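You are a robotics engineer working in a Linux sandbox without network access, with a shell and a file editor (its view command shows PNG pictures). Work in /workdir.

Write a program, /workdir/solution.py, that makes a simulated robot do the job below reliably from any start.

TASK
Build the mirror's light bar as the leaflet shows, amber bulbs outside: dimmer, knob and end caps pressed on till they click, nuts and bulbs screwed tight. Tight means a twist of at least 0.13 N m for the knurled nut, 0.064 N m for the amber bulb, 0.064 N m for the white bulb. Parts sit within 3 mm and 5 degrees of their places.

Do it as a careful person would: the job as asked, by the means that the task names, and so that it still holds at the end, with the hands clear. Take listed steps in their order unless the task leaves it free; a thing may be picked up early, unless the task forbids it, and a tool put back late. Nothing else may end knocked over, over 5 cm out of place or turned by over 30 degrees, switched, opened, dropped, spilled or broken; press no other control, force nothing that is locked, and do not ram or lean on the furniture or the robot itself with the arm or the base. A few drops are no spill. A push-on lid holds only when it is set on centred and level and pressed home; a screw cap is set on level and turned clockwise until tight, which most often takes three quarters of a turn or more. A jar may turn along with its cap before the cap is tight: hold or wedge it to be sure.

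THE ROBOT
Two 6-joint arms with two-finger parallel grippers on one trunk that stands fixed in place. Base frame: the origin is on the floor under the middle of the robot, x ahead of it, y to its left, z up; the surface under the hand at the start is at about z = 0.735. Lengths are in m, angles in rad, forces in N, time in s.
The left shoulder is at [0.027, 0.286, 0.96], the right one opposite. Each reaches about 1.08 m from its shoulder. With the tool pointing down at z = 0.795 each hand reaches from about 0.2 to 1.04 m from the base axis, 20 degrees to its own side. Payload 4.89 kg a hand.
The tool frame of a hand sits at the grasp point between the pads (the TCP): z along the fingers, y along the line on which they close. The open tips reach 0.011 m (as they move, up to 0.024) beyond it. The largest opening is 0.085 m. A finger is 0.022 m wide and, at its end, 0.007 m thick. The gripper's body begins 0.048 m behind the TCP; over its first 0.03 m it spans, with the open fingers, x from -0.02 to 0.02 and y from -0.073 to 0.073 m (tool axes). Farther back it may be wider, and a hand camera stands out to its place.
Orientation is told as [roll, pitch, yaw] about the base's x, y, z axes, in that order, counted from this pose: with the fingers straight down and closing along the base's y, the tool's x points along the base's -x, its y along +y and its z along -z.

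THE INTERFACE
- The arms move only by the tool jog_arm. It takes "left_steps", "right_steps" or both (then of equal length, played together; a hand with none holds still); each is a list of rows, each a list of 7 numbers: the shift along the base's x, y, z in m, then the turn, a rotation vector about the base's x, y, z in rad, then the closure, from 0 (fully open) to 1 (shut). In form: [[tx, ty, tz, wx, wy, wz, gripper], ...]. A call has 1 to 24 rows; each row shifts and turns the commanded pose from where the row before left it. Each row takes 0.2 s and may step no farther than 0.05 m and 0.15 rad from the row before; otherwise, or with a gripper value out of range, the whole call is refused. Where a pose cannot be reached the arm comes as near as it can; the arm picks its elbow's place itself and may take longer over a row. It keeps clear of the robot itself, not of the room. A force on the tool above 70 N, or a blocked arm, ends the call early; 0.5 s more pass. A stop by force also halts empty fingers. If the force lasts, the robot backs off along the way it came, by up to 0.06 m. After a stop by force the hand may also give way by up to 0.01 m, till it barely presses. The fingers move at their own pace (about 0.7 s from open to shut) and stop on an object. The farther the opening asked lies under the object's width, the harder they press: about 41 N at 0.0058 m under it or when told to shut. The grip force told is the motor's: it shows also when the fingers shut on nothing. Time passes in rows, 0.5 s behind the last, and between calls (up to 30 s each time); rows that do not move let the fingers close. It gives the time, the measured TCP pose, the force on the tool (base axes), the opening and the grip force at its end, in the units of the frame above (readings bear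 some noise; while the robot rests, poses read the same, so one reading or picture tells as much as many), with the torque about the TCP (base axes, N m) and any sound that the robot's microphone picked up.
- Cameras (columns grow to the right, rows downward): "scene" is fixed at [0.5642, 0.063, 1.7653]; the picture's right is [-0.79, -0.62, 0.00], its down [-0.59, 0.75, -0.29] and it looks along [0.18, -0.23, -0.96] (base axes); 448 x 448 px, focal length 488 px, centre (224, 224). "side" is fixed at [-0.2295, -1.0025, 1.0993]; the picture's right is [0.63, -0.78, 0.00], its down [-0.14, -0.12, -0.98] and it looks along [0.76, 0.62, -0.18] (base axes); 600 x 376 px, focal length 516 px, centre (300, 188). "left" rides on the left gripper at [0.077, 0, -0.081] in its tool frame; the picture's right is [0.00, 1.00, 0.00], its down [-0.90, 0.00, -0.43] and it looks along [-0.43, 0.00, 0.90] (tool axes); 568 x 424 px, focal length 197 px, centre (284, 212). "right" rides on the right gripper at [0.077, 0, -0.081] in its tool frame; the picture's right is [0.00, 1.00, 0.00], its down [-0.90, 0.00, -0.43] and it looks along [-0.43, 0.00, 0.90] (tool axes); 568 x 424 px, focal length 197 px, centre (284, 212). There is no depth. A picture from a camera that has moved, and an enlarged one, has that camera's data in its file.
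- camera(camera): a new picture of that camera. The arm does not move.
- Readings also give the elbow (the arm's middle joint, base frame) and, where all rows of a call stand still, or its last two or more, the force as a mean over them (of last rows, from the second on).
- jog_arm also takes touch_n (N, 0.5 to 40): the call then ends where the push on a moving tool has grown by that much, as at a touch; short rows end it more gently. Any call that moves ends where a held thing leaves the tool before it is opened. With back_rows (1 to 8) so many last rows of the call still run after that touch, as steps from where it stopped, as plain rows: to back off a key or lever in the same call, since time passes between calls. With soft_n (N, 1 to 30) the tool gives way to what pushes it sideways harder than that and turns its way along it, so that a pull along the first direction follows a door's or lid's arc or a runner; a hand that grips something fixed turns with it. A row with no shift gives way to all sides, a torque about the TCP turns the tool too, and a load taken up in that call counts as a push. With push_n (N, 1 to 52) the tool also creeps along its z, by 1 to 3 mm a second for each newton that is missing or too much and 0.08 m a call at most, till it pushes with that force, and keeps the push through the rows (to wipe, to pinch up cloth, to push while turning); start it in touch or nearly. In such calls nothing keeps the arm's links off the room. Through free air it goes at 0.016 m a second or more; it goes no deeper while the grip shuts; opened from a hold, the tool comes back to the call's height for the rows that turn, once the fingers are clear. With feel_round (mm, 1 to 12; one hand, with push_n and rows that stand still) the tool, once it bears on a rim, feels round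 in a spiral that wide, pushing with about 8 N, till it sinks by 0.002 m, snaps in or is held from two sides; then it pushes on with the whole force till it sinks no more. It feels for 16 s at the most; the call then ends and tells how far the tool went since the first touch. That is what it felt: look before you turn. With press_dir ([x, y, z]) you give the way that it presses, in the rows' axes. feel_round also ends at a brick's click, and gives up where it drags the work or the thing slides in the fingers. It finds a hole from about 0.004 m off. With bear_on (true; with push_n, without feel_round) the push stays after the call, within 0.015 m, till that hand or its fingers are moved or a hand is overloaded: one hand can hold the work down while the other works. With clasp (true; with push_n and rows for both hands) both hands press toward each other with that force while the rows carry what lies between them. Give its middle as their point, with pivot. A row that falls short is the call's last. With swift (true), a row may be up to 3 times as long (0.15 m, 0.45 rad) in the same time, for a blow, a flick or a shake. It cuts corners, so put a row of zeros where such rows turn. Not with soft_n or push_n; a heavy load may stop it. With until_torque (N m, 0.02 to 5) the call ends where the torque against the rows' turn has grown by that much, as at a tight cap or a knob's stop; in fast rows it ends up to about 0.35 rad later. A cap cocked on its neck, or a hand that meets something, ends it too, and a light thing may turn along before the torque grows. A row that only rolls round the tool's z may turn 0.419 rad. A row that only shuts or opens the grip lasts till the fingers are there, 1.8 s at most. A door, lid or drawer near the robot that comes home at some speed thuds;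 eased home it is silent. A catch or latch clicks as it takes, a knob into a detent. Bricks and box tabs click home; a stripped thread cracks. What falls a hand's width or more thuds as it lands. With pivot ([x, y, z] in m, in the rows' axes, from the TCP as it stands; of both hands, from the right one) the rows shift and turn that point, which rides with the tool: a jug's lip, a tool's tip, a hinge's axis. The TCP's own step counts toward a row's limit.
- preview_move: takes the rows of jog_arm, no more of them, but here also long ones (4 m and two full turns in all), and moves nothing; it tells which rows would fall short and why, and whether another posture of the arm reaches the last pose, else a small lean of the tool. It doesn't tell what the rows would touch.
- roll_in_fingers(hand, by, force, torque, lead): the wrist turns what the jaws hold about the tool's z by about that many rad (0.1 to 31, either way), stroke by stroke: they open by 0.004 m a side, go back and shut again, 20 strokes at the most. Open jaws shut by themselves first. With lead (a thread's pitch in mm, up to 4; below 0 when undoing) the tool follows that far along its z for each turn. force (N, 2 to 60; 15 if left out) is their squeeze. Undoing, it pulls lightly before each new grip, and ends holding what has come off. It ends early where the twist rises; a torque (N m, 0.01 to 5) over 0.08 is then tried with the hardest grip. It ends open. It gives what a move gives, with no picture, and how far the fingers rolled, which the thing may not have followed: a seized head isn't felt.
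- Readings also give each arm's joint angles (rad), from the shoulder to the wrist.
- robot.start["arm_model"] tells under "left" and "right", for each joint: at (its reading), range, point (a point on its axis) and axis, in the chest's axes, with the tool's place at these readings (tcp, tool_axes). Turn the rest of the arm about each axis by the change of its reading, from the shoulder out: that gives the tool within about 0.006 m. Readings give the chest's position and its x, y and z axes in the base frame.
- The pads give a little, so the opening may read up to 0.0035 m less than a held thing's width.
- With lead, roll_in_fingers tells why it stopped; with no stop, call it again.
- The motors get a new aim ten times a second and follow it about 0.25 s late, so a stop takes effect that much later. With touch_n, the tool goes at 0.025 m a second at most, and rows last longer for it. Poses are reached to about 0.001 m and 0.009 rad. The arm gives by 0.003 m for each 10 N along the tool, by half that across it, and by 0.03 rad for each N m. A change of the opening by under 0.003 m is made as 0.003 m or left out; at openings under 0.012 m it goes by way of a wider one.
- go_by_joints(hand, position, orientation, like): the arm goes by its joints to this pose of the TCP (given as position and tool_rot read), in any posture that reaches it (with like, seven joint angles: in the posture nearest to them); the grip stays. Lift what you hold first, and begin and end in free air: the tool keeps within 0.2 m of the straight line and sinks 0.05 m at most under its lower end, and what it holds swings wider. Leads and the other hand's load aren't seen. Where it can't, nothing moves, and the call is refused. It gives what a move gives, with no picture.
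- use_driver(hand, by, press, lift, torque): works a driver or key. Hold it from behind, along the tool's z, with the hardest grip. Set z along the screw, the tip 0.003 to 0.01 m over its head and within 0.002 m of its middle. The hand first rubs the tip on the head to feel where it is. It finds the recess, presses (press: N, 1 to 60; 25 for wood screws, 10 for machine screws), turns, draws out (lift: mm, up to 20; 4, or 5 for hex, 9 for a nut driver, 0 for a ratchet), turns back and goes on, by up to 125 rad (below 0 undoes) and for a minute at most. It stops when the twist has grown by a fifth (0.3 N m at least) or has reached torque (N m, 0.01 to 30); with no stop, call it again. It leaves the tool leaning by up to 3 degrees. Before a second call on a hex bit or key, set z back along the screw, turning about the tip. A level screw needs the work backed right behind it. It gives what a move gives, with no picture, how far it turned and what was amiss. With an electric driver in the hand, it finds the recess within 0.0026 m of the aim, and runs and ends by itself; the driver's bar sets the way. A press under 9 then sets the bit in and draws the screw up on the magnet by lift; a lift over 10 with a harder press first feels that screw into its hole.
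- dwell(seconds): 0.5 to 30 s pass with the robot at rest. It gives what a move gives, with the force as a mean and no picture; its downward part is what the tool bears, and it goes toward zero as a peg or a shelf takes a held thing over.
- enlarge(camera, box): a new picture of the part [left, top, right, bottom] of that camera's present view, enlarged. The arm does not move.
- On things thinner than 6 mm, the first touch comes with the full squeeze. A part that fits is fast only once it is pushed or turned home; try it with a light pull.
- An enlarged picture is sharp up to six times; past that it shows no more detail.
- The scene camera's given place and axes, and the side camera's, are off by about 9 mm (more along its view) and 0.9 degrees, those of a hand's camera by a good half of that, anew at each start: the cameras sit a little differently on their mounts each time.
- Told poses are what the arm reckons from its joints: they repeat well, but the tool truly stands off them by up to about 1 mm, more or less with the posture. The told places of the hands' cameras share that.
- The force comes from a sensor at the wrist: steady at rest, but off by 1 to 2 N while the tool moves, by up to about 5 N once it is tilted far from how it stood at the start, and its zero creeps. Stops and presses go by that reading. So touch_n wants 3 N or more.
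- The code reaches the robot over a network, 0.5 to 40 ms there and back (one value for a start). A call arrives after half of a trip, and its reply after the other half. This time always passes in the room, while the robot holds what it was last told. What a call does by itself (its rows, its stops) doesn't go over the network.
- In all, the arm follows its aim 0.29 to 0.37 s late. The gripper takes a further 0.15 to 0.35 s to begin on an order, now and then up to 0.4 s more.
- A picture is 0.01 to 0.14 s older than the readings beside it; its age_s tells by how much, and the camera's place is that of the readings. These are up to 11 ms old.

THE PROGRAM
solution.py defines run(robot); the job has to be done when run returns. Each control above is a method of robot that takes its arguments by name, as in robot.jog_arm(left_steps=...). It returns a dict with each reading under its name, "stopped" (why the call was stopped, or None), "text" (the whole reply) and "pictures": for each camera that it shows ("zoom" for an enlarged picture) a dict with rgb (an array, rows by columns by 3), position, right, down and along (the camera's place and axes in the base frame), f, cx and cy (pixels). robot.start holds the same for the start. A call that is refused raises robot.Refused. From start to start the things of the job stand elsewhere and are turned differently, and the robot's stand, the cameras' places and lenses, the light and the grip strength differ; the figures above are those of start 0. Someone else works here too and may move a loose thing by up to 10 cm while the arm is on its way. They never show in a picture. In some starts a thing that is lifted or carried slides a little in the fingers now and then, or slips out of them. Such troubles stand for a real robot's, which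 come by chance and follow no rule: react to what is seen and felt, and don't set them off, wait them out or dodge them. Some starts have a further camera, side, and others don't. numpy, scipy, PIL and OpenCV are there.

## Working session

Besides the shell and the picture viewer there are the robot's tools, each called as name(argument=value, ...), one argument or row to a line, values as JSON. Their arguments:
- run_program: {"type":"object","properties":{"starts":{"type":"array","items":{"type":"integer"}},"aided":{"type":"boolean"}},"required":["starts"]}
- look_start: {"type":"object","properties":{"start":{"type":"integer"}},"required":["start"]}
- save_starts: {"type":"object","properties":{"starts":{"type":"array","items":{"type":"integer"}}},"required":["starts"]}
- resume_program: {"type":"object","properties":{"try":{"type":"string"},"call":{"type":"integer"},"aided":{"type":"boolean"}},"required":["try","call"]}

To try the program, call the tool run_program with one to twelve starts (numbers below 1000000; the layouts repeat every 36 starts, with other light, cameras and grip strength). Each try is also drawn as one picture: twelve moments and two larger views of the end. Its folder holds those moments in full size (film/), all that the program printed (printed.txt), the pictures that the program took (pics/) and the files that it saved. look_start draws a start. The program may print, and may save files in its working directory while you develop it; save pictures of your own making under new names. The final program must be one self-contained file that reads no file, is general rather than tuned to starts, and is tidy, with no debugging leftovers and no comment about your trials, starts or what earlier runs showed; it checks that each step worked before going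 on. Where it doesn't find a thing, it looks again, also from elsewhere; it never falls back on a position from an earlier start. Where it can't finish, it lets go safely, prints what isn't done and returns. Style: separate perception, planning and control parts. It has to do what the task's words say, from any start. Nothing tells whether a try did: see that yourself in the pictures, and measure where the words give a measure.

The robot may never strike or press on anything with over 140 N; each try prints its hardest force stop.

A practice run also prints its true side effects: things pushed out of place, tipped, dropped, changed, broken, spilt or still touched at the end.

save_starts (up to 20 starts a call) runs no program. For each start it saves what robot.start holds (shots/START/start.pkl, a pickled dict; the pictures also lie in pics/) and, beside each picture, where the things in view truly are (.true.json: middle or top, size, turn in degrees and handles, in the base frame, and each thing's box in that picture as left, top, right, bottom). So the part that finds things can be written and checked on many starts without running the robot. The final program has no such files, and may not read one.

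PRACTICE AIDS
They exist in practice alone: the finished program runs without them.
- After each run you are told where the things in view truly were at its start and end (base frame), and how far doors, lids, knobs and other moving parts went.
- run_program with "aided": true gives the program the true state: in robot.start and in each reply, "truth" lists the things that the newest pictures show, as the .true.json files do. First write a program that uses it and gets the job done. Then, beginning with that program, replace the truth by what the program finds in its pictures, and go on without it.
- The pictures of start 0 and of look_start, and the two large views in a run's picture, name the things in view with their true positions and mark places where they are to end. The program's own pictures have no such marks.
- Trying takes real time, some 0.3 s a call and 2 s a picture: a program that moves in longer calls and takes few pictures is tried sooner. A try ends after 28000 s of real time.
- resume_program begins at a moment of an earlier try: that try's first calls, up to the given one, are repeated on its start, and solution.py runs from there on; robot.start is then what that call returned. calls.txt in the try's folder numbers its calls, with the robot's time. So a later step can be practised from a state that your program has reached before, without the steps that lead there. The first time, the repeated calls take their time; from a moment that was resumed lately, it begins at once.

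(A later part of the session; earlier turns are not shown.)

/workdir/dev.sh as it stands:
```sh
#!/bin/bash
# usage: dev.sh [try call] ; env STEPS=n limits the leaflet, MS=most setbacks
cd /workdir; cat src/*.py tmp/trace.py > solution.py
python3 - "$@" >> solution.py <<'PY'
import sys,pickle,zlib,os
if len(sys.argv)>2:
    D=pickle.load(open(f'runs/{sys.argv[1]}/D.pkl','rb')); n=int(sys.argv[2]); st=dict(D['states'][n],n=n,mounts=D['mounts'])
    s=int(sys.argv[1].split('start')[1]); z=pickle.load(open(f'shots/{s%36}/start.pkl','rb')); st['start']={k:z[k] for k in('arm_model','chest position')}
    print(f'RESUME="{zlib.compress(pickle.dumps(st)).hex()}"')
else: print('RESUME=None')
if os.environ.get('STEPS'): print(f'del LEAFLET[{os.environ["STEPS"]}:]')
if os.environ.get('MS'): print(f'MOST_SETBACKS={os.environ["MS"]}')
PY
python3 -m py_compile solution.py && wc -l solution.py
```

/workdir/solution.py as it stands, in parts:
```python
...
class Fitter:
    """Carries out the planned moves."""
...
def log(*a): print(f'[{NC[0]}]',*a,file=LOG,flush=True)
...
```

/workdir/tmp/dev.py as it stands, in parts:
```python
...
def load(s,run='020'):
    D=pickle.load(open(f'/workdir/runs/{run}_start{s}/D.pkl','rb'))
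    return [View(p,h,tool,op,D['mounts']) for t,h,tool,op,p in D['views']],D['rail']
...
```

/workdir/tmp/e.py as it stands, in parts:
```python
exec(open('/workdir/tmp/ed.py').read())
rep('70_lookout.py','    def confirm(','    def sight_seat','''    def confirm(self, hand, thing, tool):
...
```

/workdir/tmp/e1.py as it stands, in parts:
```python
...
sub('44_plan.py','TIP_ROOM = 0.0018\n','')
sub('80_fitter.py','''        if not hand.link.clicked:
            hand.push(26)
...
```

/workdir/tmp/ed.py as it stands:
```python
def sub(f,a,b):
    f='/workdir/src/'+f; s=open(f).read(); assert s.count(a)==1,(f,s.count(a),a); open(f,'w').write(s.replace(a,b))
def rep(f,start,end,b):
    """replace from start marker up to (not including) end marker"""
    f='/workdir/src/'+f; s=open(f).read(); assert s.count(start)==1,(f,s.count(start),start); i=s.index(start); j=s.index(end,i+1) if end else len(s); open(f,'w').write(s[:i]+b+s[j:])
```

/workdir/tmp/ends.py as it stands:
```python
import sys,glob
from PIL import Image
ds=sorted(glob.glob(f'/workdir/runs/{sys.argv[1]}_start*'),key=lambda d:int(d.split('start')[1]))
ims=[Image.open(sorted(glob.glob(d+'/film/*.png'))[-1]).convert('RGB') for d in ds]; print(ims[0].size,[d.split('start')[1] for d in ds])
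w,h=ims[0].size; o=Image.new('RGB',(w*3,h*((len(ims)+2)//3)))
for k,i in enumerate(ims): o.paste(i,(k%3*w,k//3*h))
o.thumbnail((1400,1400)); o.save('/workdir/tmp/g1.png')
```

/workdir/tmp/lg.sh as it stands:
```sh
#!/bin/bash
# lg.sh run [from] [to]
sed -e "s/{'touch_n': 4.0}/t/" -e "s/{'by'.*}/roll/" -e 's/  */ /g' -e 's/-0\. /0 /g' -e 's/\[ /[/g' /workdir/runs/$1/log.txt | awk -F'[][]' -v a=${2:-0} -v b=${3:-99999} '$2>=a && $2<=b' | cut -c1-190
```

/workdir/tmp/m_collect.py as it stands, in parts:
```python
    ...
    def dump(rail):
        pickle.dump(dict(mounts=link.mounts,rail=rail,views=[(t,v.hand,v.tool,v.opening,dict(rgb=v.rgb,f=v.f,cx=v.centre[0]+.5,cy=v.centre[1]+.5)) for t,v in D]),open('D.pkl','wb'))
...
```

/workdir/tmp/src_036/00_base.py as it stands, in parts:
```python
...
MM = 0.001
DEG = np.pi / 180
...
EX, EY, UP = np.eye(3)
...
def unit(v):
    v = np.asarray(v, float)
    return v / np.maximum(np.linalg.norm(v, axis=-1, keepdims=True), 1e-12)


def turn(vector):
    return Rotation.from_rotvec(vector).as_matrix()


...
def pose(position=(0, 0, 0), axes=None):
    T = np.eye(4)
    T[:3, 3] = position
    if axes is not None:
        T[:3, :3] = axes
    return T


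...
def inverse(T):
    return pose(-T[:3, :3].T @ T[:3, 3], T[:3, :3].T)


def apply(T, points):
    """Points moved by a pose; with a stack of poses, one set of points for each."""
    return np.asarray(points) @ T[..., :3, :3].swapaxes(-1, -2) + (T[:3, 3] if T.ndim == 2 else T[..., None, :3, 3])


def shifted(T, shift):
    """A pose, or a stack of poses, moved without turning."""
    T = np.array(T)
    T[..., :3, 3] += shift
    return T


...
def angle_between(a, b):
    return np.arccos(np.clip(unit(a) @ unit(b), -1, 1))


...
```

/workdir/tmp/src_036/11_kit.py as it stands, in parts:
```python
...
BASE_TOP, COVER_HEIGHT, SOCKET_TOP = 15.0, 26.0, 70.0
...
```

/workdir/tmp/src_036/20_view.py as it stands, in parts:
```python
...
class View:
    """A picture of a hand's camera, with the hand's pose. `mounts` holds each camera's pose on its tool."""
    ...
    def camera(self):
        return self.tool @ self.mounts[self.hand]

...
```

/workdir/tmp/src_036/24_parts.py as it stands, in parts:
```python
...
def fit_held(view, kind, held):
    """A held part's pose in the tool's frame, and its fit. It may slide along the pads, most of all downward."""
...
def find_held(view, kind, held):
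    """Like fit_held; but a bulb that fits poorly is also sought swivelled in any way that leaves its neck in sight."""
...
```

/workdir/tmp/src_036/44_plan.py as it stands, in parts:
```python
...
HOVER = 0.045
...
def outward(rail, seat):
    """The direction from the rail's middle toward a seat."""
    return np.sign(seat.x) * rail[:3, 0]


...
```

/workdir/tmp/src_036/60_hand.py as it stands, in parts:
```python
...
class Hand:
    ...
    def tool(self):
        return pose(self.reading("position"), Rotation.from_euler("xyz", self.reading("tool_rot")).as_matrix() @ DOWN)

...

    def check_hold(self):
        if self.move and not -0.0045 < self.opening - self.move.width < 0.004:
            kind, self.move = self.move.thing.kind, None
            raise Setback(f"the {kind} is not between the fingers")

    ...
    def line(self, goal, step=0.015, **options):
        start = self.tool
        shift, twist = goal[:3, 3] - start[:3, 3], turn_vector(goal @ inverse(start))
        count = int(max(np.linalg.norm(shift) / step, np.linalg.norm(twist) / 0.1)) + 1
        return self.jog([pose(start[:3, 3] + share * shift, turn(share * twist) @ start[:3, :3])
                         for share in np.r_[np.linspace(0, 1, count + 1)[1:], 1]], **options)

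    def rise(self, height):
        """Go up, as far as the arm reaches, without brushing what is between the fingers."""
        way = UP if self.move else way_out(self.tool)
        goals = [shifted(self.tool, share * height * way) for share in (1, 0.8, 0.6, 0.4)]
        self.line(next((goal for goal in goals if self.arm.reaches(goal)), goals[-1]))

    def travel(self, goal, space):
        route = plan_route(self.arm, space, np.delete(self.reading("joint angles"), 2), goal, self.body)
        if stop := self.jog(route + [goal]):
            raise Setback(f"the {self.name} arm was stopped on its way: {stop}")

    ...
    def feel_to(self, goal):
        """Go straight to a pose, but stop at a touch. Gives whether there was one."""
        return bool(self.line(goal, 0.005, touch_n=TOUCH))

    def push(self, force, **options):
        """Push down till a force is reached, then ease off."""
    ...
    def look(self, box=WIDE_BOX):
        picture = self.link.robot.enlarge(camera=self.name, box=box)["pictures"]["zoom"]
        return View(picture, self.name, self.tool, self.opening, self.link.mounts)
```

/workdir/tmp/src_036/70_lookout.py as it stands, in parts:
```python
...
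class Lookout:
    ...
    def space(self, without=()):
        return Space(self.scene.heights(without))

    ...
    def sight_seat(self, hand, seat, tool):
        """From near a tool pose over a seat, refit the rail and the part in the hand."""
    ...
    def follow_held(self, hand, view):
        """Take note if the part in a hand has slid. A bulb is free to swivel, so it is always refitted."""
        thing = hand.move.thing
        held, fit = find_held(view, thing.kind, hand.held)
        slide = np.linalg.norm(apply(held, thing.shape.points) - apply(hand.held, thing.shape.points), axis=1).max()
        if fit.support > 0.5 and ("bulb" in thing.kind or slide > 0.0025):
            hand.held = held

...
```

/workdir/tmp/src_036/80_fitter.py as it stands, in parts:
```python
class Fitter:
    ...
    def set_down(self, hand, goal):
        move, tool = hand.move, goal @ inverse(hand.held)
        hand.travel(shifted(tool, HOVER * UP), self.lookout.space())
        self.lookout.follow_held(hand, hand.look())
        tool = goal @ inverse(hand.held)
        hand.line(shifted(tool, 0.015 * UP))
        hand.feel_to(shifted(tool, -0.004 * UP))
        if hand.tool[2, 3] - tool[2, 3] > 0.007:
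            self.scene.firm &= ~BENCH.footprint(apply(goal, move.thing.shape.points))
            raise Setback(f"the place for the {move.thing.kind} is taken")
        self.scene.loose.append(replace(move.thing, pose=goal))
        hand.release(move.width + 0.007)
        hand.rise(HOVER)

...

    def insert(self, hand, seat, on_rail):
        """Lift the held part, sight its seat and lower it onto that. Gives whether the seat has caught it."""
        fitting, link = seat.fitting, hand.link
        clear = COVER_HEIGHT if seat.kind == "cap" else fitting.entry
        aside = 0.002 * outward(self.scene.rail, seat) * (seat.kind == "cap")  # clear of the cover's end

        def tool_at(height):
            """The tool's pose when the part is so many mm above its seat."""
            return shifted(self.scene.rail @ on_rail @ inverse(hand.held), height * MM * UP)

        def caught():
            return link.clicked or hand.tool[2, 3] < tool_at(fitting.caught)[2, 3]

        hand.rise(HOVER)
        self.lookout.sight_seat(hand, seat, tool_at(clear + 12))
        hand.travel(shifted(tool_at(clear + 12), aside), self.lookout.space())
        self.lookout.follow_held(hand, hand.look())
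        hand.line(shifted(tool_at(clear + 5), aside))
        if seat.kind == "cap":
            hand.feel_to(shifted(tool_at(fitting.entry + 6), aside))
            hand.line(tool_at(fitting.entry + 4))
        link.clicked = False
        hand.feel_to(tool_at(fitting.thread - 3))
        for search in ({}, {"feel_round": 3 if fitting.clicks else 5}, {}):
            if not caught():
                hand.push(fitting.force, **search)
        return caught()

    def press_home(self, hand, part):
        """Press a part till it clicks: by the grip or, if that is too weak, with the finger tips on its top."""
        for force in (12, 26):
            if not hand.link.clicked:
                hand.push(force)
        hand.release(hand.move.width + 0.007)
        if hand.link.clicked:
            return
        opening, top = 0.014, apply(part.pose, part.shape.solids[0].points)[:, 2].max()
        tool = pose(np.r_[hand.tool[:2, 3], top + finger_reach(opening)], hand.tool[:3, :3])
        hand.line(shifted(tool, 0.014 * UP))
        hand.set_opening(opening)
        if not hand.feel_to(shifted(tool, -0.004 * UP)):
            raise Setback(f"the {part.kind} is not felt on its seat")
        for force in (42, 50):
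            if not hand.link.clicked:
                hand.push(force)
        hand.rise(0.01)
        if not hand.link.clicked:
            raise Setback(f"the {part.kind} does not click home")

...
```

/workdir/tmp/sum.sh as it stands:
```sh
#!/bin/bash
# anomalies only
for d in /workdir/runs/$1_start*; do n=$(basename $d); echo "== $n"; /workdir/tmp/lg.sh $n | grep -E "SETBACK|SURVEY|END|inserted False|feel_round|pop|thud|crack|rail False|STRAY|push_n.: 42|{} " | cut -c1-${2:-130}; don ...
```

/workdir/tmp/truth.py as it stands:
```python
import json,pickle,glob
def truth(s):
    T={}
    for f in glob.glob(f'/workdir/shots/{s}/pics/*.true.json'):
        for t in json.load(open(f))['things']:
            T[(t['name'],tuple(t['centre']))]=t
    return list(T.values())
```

```bash
cd /workdir && cat > tmp/e11.py <<'E'
exec(open('/workdir/tmp/dev.py').read())
import multiprocessing as mp
cv2.setNumThreads(1)
DS=pickle.load(open('tmp/insbulbs.pkl','rb'))
def job(k):
    run,n,kind,held,touch,fin,a=DS[k]; v=View(*a)
    used,fit=find_held(v,kind,held); T=v.tool@used
    u=unit(np.cross(v.tool[:3,1],UP)); u*=np.sign(u@(v.camera[:3,3]-T[:3,3])); w=np.cross(UP,u)
    res=[]
    for a in (0,-5,5,-10,10,-15,15):
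        g=pose(used[:3,3],turn(EY*a*DEG)@used[:3,:3]); g[:3,3]=held[:3,3]
        h,f=fit_held(v,kind,g); d=(apply(v.tool@h,(0,0,-.06))-apply(T,(0,0,-.06)))/MM
        res.append((a,f.support,f.count,d@u,d@w,d[2]))
    return run,n,kind,touch,fit.support,fit.count,angle_between(T[:3,2],v.camera[:3,3]-apply(T,(0,0,-.06)))/DEG,res
R=mp.Pool(2).map(job,range(len(DS))); pickle.dump(R,open('tmp/e11.pkl','wb'))
for run,n,kind,touch,sup,cnt,ang,res in sorted(R,key=lambda r:-r[3]):
    b=max(res,key=lambda r:r[1]*r[2])
    if touch>12 or abs(b[3])>2: print(run,n,kind[:3],f'touch {touch:.1f} ang {ang:.0f} sup {sup:.2f} n {cnt} | best a={b[0]} sup {b[1]:.2f} n {b[2]} d=({b[3]:.1f},{b[4]:.1f},{b[5]:.1f})')
E
time python3 tmp/e11.py
```

```text
031_start31 438 whi touch 26.1 ang 27 sup 0.93 n 114 | best a=0 sup 0.95 n 118 d=(-0.1,-0.0,-0.0)
031_start31 567 whi touch 20.6 ang 57 sup 0.72 n 110 | best a=-5 sup 0.81 n 122 d=(-2.5,0.0,0.0)
031_start2 463 whi touch 20.1 ang 53 sup 0.69 n 99 | best a=0 sup 0.68 n 96 d=(-0.2,-0.0,-0.0)
036_start53 440 whi touch 20.1 ang 44 sup 0.78 n 121 | best a=0 sup 0.79 n 121 d=(0.0,0.0,-0.0)
028_start25 528 whi touch 20.0 ang 57 sup 0.65 n 91 | best a=-5 sup 0.80 n 113 d=(-3.5,0.4,0.2)
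026_start21 598 whi touch 19.9 ang 60 sup 0.64 n 81 | best a=-10 sup 0.79 n 95 d=(-7.6,0.0,0.6)
031_start31 519 amb touch 19.9 ang 48 sup 0.88 n 115 | best a=0 sup 0.88 n 114 d=(0.2,0.0,-0.0)
028_start28 395 whi touch 19.5 ang 57 sup 0.65 n 105 | best a=-5 sup 0.76 n 119 d=(-5.2,1.0,0.3)
033_start9 574 whi touch 19.2 ang 55 sup 0.71 n 105 | best a=-5 sup 0.73 n 107 d=(-2.6,0.1,0.2)
031_start35 488 whi touch 17.9 ang 53 sup 0.77 n 121 | best a=-10 sup 0.83 n 125 d=(-9.1,0.3,1.3)
033_start6 534 whi touch 17.4 ang 50 sup 0.80 n 110 | best a=0 sup 0.81 n 112 d=(-0.2,0.0,0.0)
033_start7 510 whi touch 17.4 ang 52 sup 0.89 n 126 | best a=0 sup 0.90 n 127 d=(-0.3,-0.1,-0.0)
031_start27 498 whi touch 17.3 ang 45 sup 0.77 n 85 | best a=-5 sup 0.85 n 91 d=(-0.8,0.2,0.1)
028_start29 489 amb touch 17.1 ang 70 sup 0.87 n 139 | best a=0 sup 0.89 n 141 d=(0.8,0.1,0.0)
027_start19 469 whi touch 16.8 ang 47 sup 0.73 n 98 | best a=-5 sup 0.77 n 102 d=(-0.8,-0.0,0.1)
027_start17 462 whi touch 16.7 ang 51 sup 0.75 n 120 | best a=0 sup 0.75 n 120 d=(-0.5,-0.1,0.0)
026_start15 566 amb touch 16.6 ang 53 sup 0.91 n 153 | best a=10 sup 0.94 n 163 d=(3.3,-0.1,0.2)
027_start20 507 whi touch 16.5 ang 46 sup 0.70 n 103 | best a=0 sup 0.72 n 106 d=(-0.4,-0.0,0.0)
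033_start3 444 amb touch 16.4 ang 83 sup 0.77 n 153 | best a=-5 sup 0.78 n 155 d=(-0.1,0.0,-0.0)
027_start23 486 whi touch 16.3 ang 56 sup 0.86 n 114 | best a=0 sup 0.87 n 116 d=(-0.5,0.0,0.0)
036_start88 613 whi touch 16.3 ang 64 sup 0.74 n 110 | best a=-10 sup 0.82 n 120 d=(-7.7,0.9,0.4)
028_start24 485 amb touch 16.0 ang 52 sup 0.88 n 151 | best a=5 sup 0.91 n 158 d=(2.1,-0.0,0.1)
031_start31 409 amb touch 16.0 ang 76 sup 0.83 n 133 | best a=0 sup 0.83 n 132 d=(0.4,-0.0,-0.0)
026_start15 593 amb touch 15.8 ang 51 sup 0.78 n 131 | best a=5 sup 0.82 n 143 d=(3.7,0.2,0.2)
026_start5 480 amb touch 15.8 ang 50 sup 0.83 n 137 | best a=10 sup 0.85 n 147 d=(5.3,0.4,0.4)
033_start3 475 amb touch 15.3 ang 51 sup 0.77 n 132 | best a=5 sup 0.78 n 135 d=(4.0,0.6,0.3)
027_start17 434 amb touch 15.2 ang 76 sup 0.84 n 129 | best a=5 sup 0.84 n 134 d=(0.7,0.0,0.0)
036_start88 551 amb touch 15.1 ang 81 sup 0.75 n 121 | best a=0 sup 0.77 n 124 d=(-0.0,-0.1,0.0)
028_start25 559 amb touch 14.3 ang 77 sup 0.86 n 138 | best a=-5 sup 0.85 n 141 d=(-0.4,0.1,-0.0)
026_start21 570 amb touch 14.2 ang 72 sup 0.77 n 130 | best a=5 sup 0.80 n 137 d=(1.1,-0.1,0.1)
027_start18 555 whi touch 13.6 ang 53 sup 0.66 n 105 | best a=0 sup 0.66 n 105 d=(-0.0,0.0,0.0)
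033_start7 558 amb touch 13.2 ang 50 sup 0.76 n 118 | best a=5 sup 0.80 n 130 d=(2.6,0.2,0.1)
036_start88 646 whi touch 12.6 ang 65 sup 0.81 n 111 | best a=0 sup 0.81 n 111 d=(-0.1,0.0,-0.0)
028_start24 515 whi touch 12.5 ang 72 sup 0.80 n 134 | best a=0 sup 0.82 n 138 d=(0.2,0.1,0.0)
036_start56 560 whi touch 11.6 ang 26 sup 0.78 n 99 | best a=-15 sup 0.82 n 99 d=(-15.8,0.3,2.0)
035_start70 523 whi touch 11.1 ang 61 sup 0.57 n 91 | best a=-10 sup 0.59 n 91 d=(-8.2,0.6,0.5)
031_start35 544 amb touch 10.8 ang 51 sup 0.81 n 141 | best a=5 sup 0.83 n 148 d=(2.2,-0.3,0.1)
033_start8 675 whi touch 10.8 ang 54 sup 0.66 n 103 | best a=5 sup 0.68 n 108 d=(3.1,-0.3,0.2)
033_start6 467 whi touch 10.7 ang 54 sup 0.61 n 69 | best a=5 sup 0.65 n 75 d=(3.4,-0.9,0.4)
026_start15 648 whi touch 10.1 ang 59 sup 0.74 n 100 | best a=5 sup 0.77 n 110 d=(4.8,-0.3,0.2)
026_start5 508 amb touch 9.8 ang 48 sup 0.80 n 120 | best a=10 sup 0.86 n 137 d=(4.8,-0.2,0.3)
033_start8 533 whi touch 9.8 ang 79 sup 0.75 n 108 | best a=-5 sup 0.82 n 121 d=(-5.2,1.1,0.2)
026_start15 620 whi touch 9.7 ang 53 sup 0.77 n 97 | best a=-10 sup 0.76 n 90 d=(-7.0,-0.0,-0.2)
026_start5 451 whi touch 9.6 ang 60 sup 0.79 n 116 | best a=-5 sup 0.83 n 116 d=(-5.2,-0.8,0.3)
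028_start29 519 whi touch 9.6 ang 27 sup 0.90 n 118 | best a=-15 sup 0.93 n 115 d=(-14.7,0.0,2.7)
031_start1 514 amb touch 9.6 ang 50 sup 0.81 n 117 | best a=5 sup 0.84 n 130 d=(3.6,0.4,0.1)
034_start69 471 whi touch 9.5 ang 59 sup 0.81 n 118 | best a=-10 sup 0.85 n 118 d=(-7.0,0.7,0.5)
036_start87 641 whi touch 9.5 ang 57 sup 0.62 n 82 | best a=5 sup 0.67 n 91 d=(3.1,0.2,0.2)
026_start10 543 whi touch 9.4 ang 81 sup 0.83 n 133 | best a=-5 sup 0.83 n 135 d=(-4.0,-0.5,-0.2)
028_start26 399 whi touch 9.4 ang 77 sup 0.78 n 125 | best a=-5 sup 0.84 n 135 d=(-3.1,0.9,-0.3)
026_start10 517 whi touch 9.3 ang 52 sup 0.69 n 100 | best a=5 sup 0.68 n 99 d=(2.4,0.0,0.0)
033_start4 469 whi touch 9.3 ang 84 sup 0.71 n 123 | best a=-5 sup 0.75 n 129 d=(-4.1,0.4,-0.1)
034_start48 573 whi touch 9.3 ang 60 sup 0.68 n 104 | best a=-10 sup 0.72 n 108 d=(-8.7,0.1,0.7)
028_start25 501 amb touch 9.2 ang 53 sup 0.77 n 112 | best a=10 sup 0.78 n 118 d=(6.4,0.1,0.4)
028_start25 586 whi touch 9.2 ang 73 sup 0.82 n 113 | best a=-15 sup 0.86 n 109 d=(-11.8,-1.0,1.0)
028_start29 418 whi touch 9.2 ang 85 sup 0.71 n 110 | best a=-10 sup 0.77 n 118 d=(-9.0,-0.7,-0.2)
027_start19 410 amb touch 9.1 ang 59 sup 0.80 n 141 | best a=10 sup 0.82 n 138 d=(3.6,0.2,0.2)
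027_start19 437 whi touch 9.1 ang 78 sup 0.81 n 136 | best a=-5 sup 0.94 n 151 d=(-3.4,-0.5,-0.1)
031_start27 531 whi touch 9.1 ang 76 sup 0.83 n 125 | best a=-5 sup 0.84 n 125 d=(-2.0,0.2,-0.2)
033_start8 564 amb touch 9.1 ang 51 sup 0.83 n 131 | best a=5 sup 0.84 n 135 d=(2.0,-0.3,0.0)
034_start50 505 whi touch 9.0 ang 66 sup 0.82 n 122 | best a=-10 sup 0.85 n 119 d=(-8.6,0.3,0.6)
035_start44 498 whi touch 9.0 ang 76 sup 0.80 n 122 | best a=-15 sup 0.83 n 121 d=(-14.0,1.8,1.7)
034_start47 546 whi touch 8.9 ang 74 sup 0.83 n 130 | best a=-5 sup 0.86 n 134 d=(-2.6,-0.1,-0.1)
026_start10 594 amb touch 8.8 ang 51 sup 0.71 n 120 | best a=0 sup 0.76 n 130 d=(2.7,0.6,0.2)
033_start4 439 whi touch 8.7 ang 73 sup 0.81 n 134 | best a=-15 sup 0.85 n 135 d=(-13.4,-0.1,1.8)
033_start7 483 whi touch 8.5 ang 26 sup 0.81 n 95 | best a=5 sup 0.85 n 104 d=(9.1,0.2,0.7)
036_start55 435 whi touch 8.4 ang 81 sup 0.83 n 132 | best a=-5 sup 0.85 n 136 d=(-3.4,-0.6,-0.3)
real	0m22.790s
user	0m42.874s
sys	0m0.219s
```

```bash
cd /workdir && python3 - <<'E'
exec(open('/workdir/tmp/ed.py').read())
rep('80_fitter.py','    def insert(self, hand, seat, on_rail):','    def press_home(','''    def insert(self, hand, seat, on_rail):
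        """Lift the held part, sight its seat and lower it onto that. Gives whether the seat has caught it."""
        fitting = seat.fitting
        clear = COVER_HEIGHT if seat.kind == "cap" else fitting.entry
        aside = 0.002 * outward(self.scene.rail, seat) * (seat.kind == "cap")  # clear of the cover's end

        def tool_at(height):
            """The tool's pose when the part is so many mm above its seat."""
            return shifted(self.scene.rail @ on_rail @ inverse(hand.held), height * MM * UP)

        hand.rise(HOVER)
        self.lookout.sight_seat(hand, seat, tool_at(clear + 12))
        hand.travel(shifted(tool_at(clear + 12), aside), self.lookout.space())
        self.lookout.follow_held(hand, hand.look())
        hand.line(shifted(tool_at(clear + 6), aside))
        if seat.kind == "cap":
            hand.feel_to(shifted(tool_at(fitting.entry + 6), aside))
            hand.line(tool_at(fitting.entry + 4))
        hand.link.clicked = False
        return (self.lower_bulb if "bulb" in seat.kind else self.lower_part)(hand, fitting, tool_at(0))

    def lower_part(self, hand, fitting, seated):
        """Lower the tool toward its pose `seated`, and feel round if the part lands beside its pins or stud."""
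        def caught():
            return hand.link.clicked or hand.height_over(seated) < fitting.caught

        hand.feel_to(shifted(seated, (fitting.thread - 3) * MM * UP))
        for search in ({}, {"feel_round": 3 if fitting.clicks else 5}, {}):
            if not caught():
                hand.push(fitting.force, **search)
        return caught()

    def lower_bulb(self, hand, fitting, seated):
        """Like lower_part. But a bulb would swivel if its tip slid over the rim, so it is lifted from spot to spot."""
        swivel = unit(np.cross(seated[:3, 1], UP))
        for offset in (0, 5, -5, 10, -10):
            spot = shifted(seated, offset * MM * swivel)
            if offset:
                hand.rise(0.006)
                hand.line(shifted(spot, (fitting.entry + 6) * MM * UP))
            if not hand.feel_to(shifted(spot, (fitting.thread - 4) * MM * UP)):
                break
            if hand.height_over(seated) < fitting.entry - 1.5:
                hand.push(fitting.force)
            if hand.height_over(seated) < fitting.entry - 4:
                if offset:
                    hand.line(shifted(seated, hand.height_over(seated) * MM * UP))
                    hand.push(fitting.force)
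                return fitting.thread - 4 < hand.height_over(seated) < fitting.caught
        return False

''')
sub('60_hand.py','''    def check_hold(self):''','''    def height_over(self, tool):
        """How many mm the tool stands higher than some pose."""
        return (self.tool[2, 3] - tool[2, 3]) / MM

    def check_hold(self):''')
sub('80_fitter.py','''        hand.feel_to(shifted(tool, -0.004 * UP))
        if hand.tool[2, 3] - tool[2, 3] > 0.007:
''','''        if hand.feel_to(shifted(tool, -0.004 * UP)) and hand.height_over(tool) > 7:
            hand.rise(0.003)  # a tilted force sensor may tell a touch where there is none
            hand.feel_to(shifted(tool, -0.004 * UP))
        if hand.height_over(tool) > 7:
''')
E
tmp/lg.sh 036_start87 55 70; (time python3 tmp/p1.py) 2>&1 | cut -c1-420
```

```text
[56] part dimmer [-0.2 -0.9 -0.1 0. 0. 0.2] merit 0.55 sup 0.29
[58] r t z 25.3 F [0.3 1.6 0.7] op 0.058 
[58] feel err [0.9 -0.1 0.2 0.2 -0.1 -0.1]
[58] grip err [0.9 -0.1 0.2 0.2 -0.1 -0.1]
[59] opening 0.0 force 22.9
[62] held dimmer fit [-0.2 0. 0.3 0.1 0.9 0 ] sup 0.58 n 69 spread [0.7 0.3 0.2 0.4 0.6 0.6]
[64] r t z 48.3 F [0. -2.3 1.6] op 0.044 TOUCH stopped in row 2 (right hand)=the force on the tool changed by as much as was asked; the commanded pose now lies on the row's line, as far alon
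[64] feel err [0 0.4 26.1 0.3 -0.3 -0.2]
[64] SETBACK the place for the dimmer is taken
[68] held dimmer fit [0.4 0.3 1. 0 0.8 -0.2] sup 0.55 n 63 spread [0.3 0.3 1.2 0.5 0.8 0.4]
[70] r t z 25.5 F [-1.4 -1.7 1.1] op 0.044 TOUCH stopped in row 5 (right hand)=the force on the tool changed by as much as was asked; the commanded pose now lies on the row's line, as far al
[70] feel err [0.4 0.3 4.1 -0.2 -0.1 0.2]
0 24s dim:R3.4(45,45)> cap:R5.0(45,45)> amb:R0.3(12,11)> cap:R4.5(45,45)> whi:L4.1(37,36)
5 28s dim:R3.4(45,45)> cap:R6.5> cap:R4.9(53,37)> kno:R3.6(25,25)> amb:L2.5(30,44)> cap:R6.3(45,45)>
9 29s dim:R3.4(45,45)> cap:R6.9(12,12)> cap:L6.9> cap:R5.0(45,45)> cap:R4.9(53,37)> amb:R3.5(41,45)
10 42s dim:R4.8> dim:R3.3(45,45)> cap:L3.1(25,25)> cap:R6.3> cap:R5.0(45,45)> whi:L3.4(0,71)n amb:L3.0(41,38)skew0>
12 33s dim:R7.1(37,53)> nut:R2.2(12,12)> cap:R4.9(53,37)> cap:R7.1(12,12)> cap:L5.0(45,45)>
15 30s dim:R3.4(45,45)> cov:R-3.8(35,35)skew0pull0.04 cap:R6.6> cap:L8.9(12,12)n> cap:L5.1(53,37)> cap:R4.4(53,37)> amb:L4.5(30,28)> amb:L5.1(22,19)n> whi:L3.1(30,57)
16 31s dim:R3.5(45,45)> sle:R0.2(12,12)> cov:R-2.6(25,25)skew0pull0.04 cap:R0.3> kno:R0.8(12,12)> cov:R-5.0(20,20)skew0pull0.06 cap:R6.7(37,53)> cap:L6.2> cap:R4.5(53,37)> amb:L5.0(30,69)
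21 24s dim:R3.3(45,45)> cap:R6.9> cap:R4.9(53,37)> cap:L3.9(37,37)skew30> cap:L5.0(45,45)> whi:L3.1(28,69) amb:R3.3(28,66)
26 23s dim:R4.9> dim:R3.4(45,45)>
32 30s dim:R3.3(37,53)> cap:R8.3(12,12)> cap:R5.8(45,45)> whi:L3.5(37,38)
33 33s dim:R3.4(45,45)> cap:L8.5(25,25)> cap:R6.9> cap:R5.1(53,37)> cap:L5.7(53,37)>
34 26s dim:R4.9> dim:R3.4(45,45)> cap:R7.1> cap:L7.8(25,25)> cap:R4.9(53,37)> cap:R5.0(45,45)>

real	3m4.350s
user	5m45.684s
sys	0m10.334s
```

```bash
cd /workdir && python3 -c "
import pickle
D=pickle.load(open('runs/036_start53/D.pkl','rb')); print([k for k in D['states'] if 380<k<470])" && MS=3 ./dev.sh 036_start53 423
```

```text
[390, 423, 446]
2489 solution.py
```

resume_program(
  try="036_start53",
  call=423,
)

```text
start 53: the program ran to its end; ended at 1690 s after 79 calls; force stops 0; side effects: none; picture: runs/037_start53/film.png
truly, at the start (base frame, m): lamp rail middle [0.782, -0.27, 0.77], turned -86.0 degrees; steel cover middle [0.908, -0.252, 0.748], turned -101.0 degrees; brass rosette middle [0.687, -0.038, 0.74], turned -61.0 degrees; lamp sleeve middle [0.746, -0.543, 0.746], turned 21.0 degrees; brass rosette middle [0.643, -0.228, 0.74], turned 89.0 degrees; lamp sleeve middle [0.647, -0.532, 0.746], turned -102.0 degrees; brass rosette middle [0.654, -0.145, 0.74], turned -126.0 degrees; lamp sleeve middle [0.913, -0.529, 0.746], turned 80.0 degrees; brass rosette middle [0.635, -0.359, 0.74], turned 102.0 degrees; lamp sleeve middle [0.815, -0.584, 0.746], turned 148.0 degrees; dimmer module middle [0.683, -0.459, 0.75], turned -44.0 degrees; knurled nut middle [0.6, -0.441, 0.743], turned 115.0 degrees; end cap middle [0.779, -0.024, 0.749], turned -110.0 degrees; knurled nut middle [0.598, -0.54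, 0.743], turned -66.0 degrees; end cap middle [0.914, -0.598, 0.743], turned 143.0 degrees; dimmer knob middle [0.605, -0.6, 0.743], turned 47.0 degrees
truly, at the end (base frame, m): lamp rail middle [0.784, -0.268, 0.77], turned -87.0 degrees; steel cover middle [0.785, -0.268, 0.763], turned -87.0 degrees; brass rosette middle [0.775, -0.125, 0.781], turned -73.0 degrees; lamp sleeve middle [0.786, -0.314, 0.797], turned 67.0 degrees; brass rosette middle [0.786, -0.315, 0.781], turned 46.0 degrees; lamp sleeve middle [0.781, -0.22, 0.797], turned 50.0 degrees; brass rosette middle [0.781, -0.221, 0.781], turned -155.0 degrees; lamp sleeve middle [0.776, -0.125, 0.797], turned 132.0 degrees; brass rosette middle [0.791, -0.41, 0.781], turned -135.0 degrees; lamp sleeve middle [0.792, -0.409, 0.797], turned 149.0 degrees; dimmer module middle [0.784, -0.268, 0.77], turned 93.0 degrees; knurled nut middle [0.779, -0.173, 0.784], turned 100.0 degrees; end cap middle [0.773, -0.071, 0.764], turned -87.0 degrees; knurled nut middle [0.789, -0.363, 0.784], turned 174.0 degrees; end cap middle [0.794, -0.465, 0.764], turned 93.0 degrees; dimmer knob middle [0.784, -0.268, 0.787], turned 66.0 degrees
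The light bar is built.
```

```bash
cd /workdir && tmp/lg.sh 037_start53 423 460 | cut -c1-150; python3 tmp/ends.py 037
```

```text
[423] MOVE 499s white bulb right at [0.569, -0.045] tilt 37,37 cost 0.8 -> the white bulb at -48 mm
[427] part white bulb [-0.7 -0.4 0. 0 0. 0.2] merit 0.62 sup 0.83
[429] r t z 28.7 F [0.4 1.9 0.2] op 0.0581 
[429] feel err [-0.8 0.9 0.1 0.1 -0.1 0.2]
[429] grip err [-0.8 0.9 0.1 0.1 -0.1 0.2]
[430] opening 0.1 force 24.3
[433] held white bulb fit [-0.1 0.7 1.1 0.4 -1.9 -0.1] sup 0.66 n 99 spread [0.6 0.2 0.1 0.4 1. 2.7]
[433] rail True [-0.5 0.2 0.2] -0.12 sup 0.82 n 243 [0.1 0.18]
[435] held white bulb fit [-0.1 0.2 0 -0.8 -0.3 0 ] sup 0.66 n 105 spread [0.5 0.1 0.1 0.4 0.9 2.6]
[437] r t z 127.4 F [3. -0.8 2.8] op 0.0441 TOUCH stopped in row 6 (right hand)=the force on the tool changed by as much as was asked; the commanded p
[437] feel err [0.3 -0.4 5.3 0.3 0.2 0 ]
[438] r {'push_n': 8} z 127.4 F [1.5 -0.6 7.1] op 0.0441 
[439] eased z 127.4 [1.7 -0.8 2.5]
[439] inserted True [0.3 -0.3 9.7 0.3 0.2 0 ]
[444] r t z 127.6 F [1.4 1.1 0.6] op 0.0585 
[444] feel err [0.7 -0.4 0.9 -0.1 0.2 -0.2]
[444] grip err [0.7 -0.4 0.9 -0.1 0.2 -0.2]
[445] opening 0.1 force 25.1
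[446] r roll z 121.5 F [1.3 0.7 0.1] op 0.065 fingers rolled=16.214 strokes=7
[447] r roll z 121.4 F [1.4 0.8 0.1] op 0.065 fingers rolled=0.506 strokes=1
[448] r roll z 121.3 F [1.1 0.9 0.1] op 0.065 fingers rolled=0.506 strokes=1
[449] r roll z 121.4 F [1.5 0.7 0.3] op 0.065 fingers rolled=0.506 strokes=1
[450] r roll z 121.4 F [1.1 0.4 0.8] op 0.065 fingers rolled=0.506 strokes=1
[451] r roll z 121.9 F [1.3 0.6 0.4] op 0.0654 the twist at the wrist rose to the torque asked for fingers rolled=0.14 strokes=2
[454] rail True [-0.7 -0.1 0.6] 0.19 sup 0.80 n 180 [0.14 0.2 ]
[454] seated? [-0.3 -0.3 0.4 0. 0 0. ] 1.00
[454] MOVE 589s amber bulb left at [0.956, 0.022] tilt 25,48 cost 3.3 -> [0.642, -0.256]
[459] part amber bulb [0.7 0.6 0.3 0 0 -0.2] merit 0.51 sup 0.86
(640, 400) ['53']
```

View /workdir/tmp/g1.png

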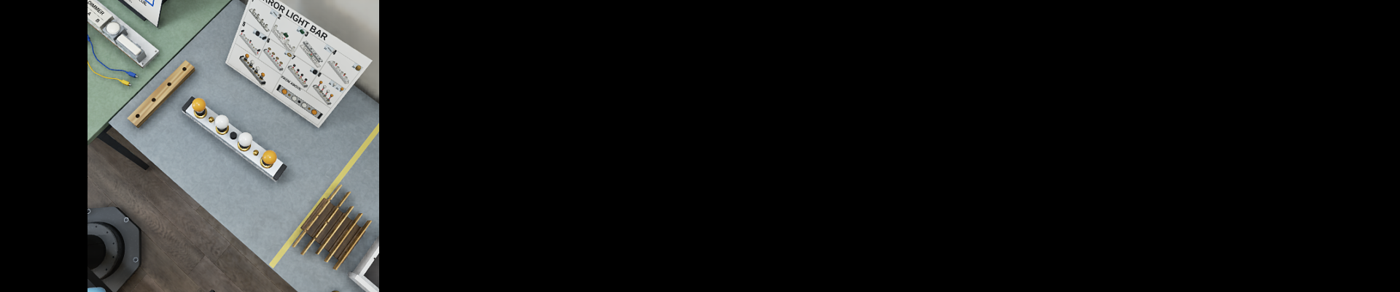

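```bash
cd /workdir && MS=3 ./dev.sh 036_start53 423 && cat >> solution.py <<'E'
SWIVEL=[8,-8,11,-11]
_LB=Fitter.lower_bulb
def _lb(self,hand,fitting,seated):
    a=SWIVEL.pop(0) if SWIVEL else 0; log('  SWIVEL',a)
    c=apply(seated,hand.held[:3,3]); R=pose(c,turn(seated[:3,1]*a*DEG))@pose(-c)
    seated=R@seated; hand.line(shifted(seated,(fitting.entry+6)*MM*UP))
    return _LB(self,hand,fitting,seated)
Fitter.lower_bulb=_lb
E
```

```text
2489 solution.py
```

resume_program(
  try="036_start53",
  call=423,
)

```text
start 53: the program ran to its end; ended at 1715 s after 98 calls; force stops 0; side effects: none; picture: runs/038_start53/film.png
truly, at the start (base frame, m): lamp rail middle [0.782, -0.27, 0.77], turned -86.0 degrees; steel cover middle [0.908, -0.252, 0.748], turned -101.0 degrees; brass rosette middle [0.687, -0.038, 0.74], turned -61.0 degrees; lamp sleeve middle [0.746, -0.543, 0.746], turned 21.0 degrees; brass rosette middle [0.643, -0.228, 0.74], turned 89.0 degrees; lamp sleeve middle [0.647, -0.532, 0.746], turned -102.0 degrees; brass rosette middle [0.654, -0.145, 0.74], turned -126.0 degrees; lamp sleeve middle [0.913, -0.529, 0.746], turned 80.0 degrees; brass rosette middle [0.635, -0.359, 0.74], turned 102.0 degrees; lamp sleeve middle [0.815, -0.584, 0.746], turned 148.0 degrees; dimmer module middle [0.683, -0.459, 0.75], turned -44.0 degrees; knurled nut middle [0.6, -0.441, 0.743], turned 115.0 degrees; end cap middle [0.779, -0.024, 0.749], turned -110.0 degrees; knurled nut middle [0.598, -0.54, 0.743], turned -66.0 degrees; end cap middle [0.914, -0.598, 0.743], turned 143.0 degrees; dimmer knob middle [0.605, -0.6, 0.743], turned 47.0 degrees
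truly, at the end (base frame, m): lamp rail middle [0.784, -0.267, 0.77], turned -87.0 degrees; steel cover middle [0.785, -0.266, 0.763], turned -87.0 degrees; brass rosette middle [0.776, -0.125, 0.781], turned -73.0 degrees; lamp sleeve middle [0.786, -0.314, 0.797], turned 68.0 degrees; brass rosette middle [0.786, -0.314, 0.781], turned 46.0 degrees; lamp sleeve middle [0.782, -0.219, 0.797], turned 50.0 degrees; brass rosette middle [0.781, -0.22, 0.781], turned -155.0 degrees; lamp sleeve middle [0.776, -0.125, 0.797], turned 132.0 degrees; brass rosette middle [0.792, -0.409, 0.781], turned -135.0 degrees; lamp sleeve middle [0.792, -0.409, 0.797], turned 149.0 degrees; knurled nut middle [0.779, -0.172, 0.784], turned 100.0 degrees; end cap middle [0.773, -0.069, 0.764], turned -87.0 degrees; knurled nut middle [0.79, -0.361, 0.784], turned 174.0 degrees; end cap middle [0.795, -0.464, 0.764], turned 93.0 degrees; dimmer knob middle [0.785, -0.267, 0.787], turned 66.0 degrees; amber bulb middle [0.792, -0.409, 0.827], turned 107.0 degrees
The light bar is built.
```

```bash
cd /workdir && tmp/lg.sh 038_start53 | grep -v -E "roll z|part |rail |held |opening" | cut -c1-110
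```

```text
[423] MOVE 2s white bulb right at [0.569, -0.045] tilt 37,37 cost 0.8 -> the white bulb at -48 mm
[429] r t z 28.5 F [0.4 1.6 0.7] op 0.0581 
[429] feel err [0.3 0.2 -0.1 0 0.1 -0.1]
[429] grip err [0.3 0.2 -0.1 0 0.1 -0.1]
[436] SWIVEL 8
[438] r t z 137.7 F [1.4 -0.2 2.6] op 0.0441 TOUCH stopped in row 4 (right hand)=the force on the tool changed
[438] feel err [-0.1 0.2 15.2 -0.1 -0.1 0.1]
[441] r t z 128.8 F [0.6 -2.6 1.3] op 0.0445 TOUCH stopped in row 6 (right hand)=the force on the tool changed
[441] feel err [0.2 -0.8 6.3 0.1 0.3 -0.3]
[442] r {'push_n': 8} z 128.7 F [-1.3 -1.7 8.6] op 0.0445 
[443] eased z 128.8 [-0.5 -1.8 2.9]
[445] r {'push_n': 8} z 127.3 F [3.8 1.8 8.1] op 0.0441 
[446] eased z 127.2 [3.3 0. 1.7]
[446] inserted True [1. 1.1 9.2 -6.5 3.8 1. ]
[451] r t z 126.5 F [1. 0.8 1.2] op 0.0585 
[451] feel err [0.2 0.2 -0.2 -0.2 -0.1 -0.2]
[451] grip err [0.2 0.2 -0.2 -0.2 -0.1 -0.2]
[461] seated? [-0.4 -0.3 0.5 0. 0 0. ] 1.00
[461] MOVE 113s amber bulb left at [0.956, 0.022] tilt 25,48 cost 3.3 -> [0.644, -0.264]
[468] l t z 29.7 F [-0.8 1. 0.5] op 0.0581 
[468] feel err [0.5 -0.6 0.5 0. 0.1 -0.2]
[468] grip err [0.5 -0.6 0.5 0. 0.1 -0.2]
[474] l t z 27.8 F [-2. 2.3 0.9] op 0.0426 TOUCH stopped in row 5 (left hand)=the force on the tool changed by
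[474] feel err [0.8 -0.2 3.4 -0.3 -0.1 0 ]
[476] MOVE 128s amber bulb right at [0.644, -0.268] tilt 37,37 cost 0.8 -> the amber bulb at -142 mm
[483] r t z 28.6 F [1.4 -0.6 1.9] op 0.0585 
[483] feel err [0.1 -0.6 0 0.1 0. -0.1]
[483] grip err [0.1 -0.6 0 0.1 0. -0.1]
[490] SWIVEL -8
[492] r t z 136.1 F [2.2 1.2 1.5] op 0.0441 TOUCH stopped in row 4 (right hand)=the force on the tool changed 
[492] feel err [0.1 -0.3 15.6 0.2 0.1 -0.1]
[495] r t z 139.4 F [1.6 1.3 1.8] op 0.0441 TOUCH stopped in row 3 (right hand)=the force on the tool changed 
[495] feel err [0.5 0 18.9 -0.2 -0.1 0.3]
[498] r t z 131.6 F [2.1 0.9 0.5] op 0.0441 TOUCH stopped in row 5 (right hand)=the force on the tool changed 
[498] feel err [0.6 -0.2 11.1 0.3 0.2 0.3]
[499] r {'push_n': 8} z 127.2 F [1.5 0.6 7.9] op 0.0441 
[500] eased z 127.3 [2.5 0.9 1.9]
[502] r {'push_n': 8} z 125.7 F [-0.2 0.9 9.2] op 0.0441 
[503] eased z 125.7 [0.9 0.9 3.6]
[503] inserted True [0.8 0.4 9.6 -7.7 -2.8 -0.5]
[508] r t z 126.1 F [1.5 0.5 0.8] op 0.0589 
[508] feel err [-0.1 0. -0.2 0.2 0.1 0 ]
[508] grip err [-0.1 0. -0.2 0.2 0.1 0 ]
[520] seated? [-0.2 -0.9 0.2 -0.1 0 0. ] 1.00
[521] END 240s
```

```bash
cd /workdir && sed -i 's/pop|thud|crack/pop|thud|crack|leant|blocked/' tmp/sum.sh && MS=6 ./dev.sh
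```

```text
2489 solution.py
```

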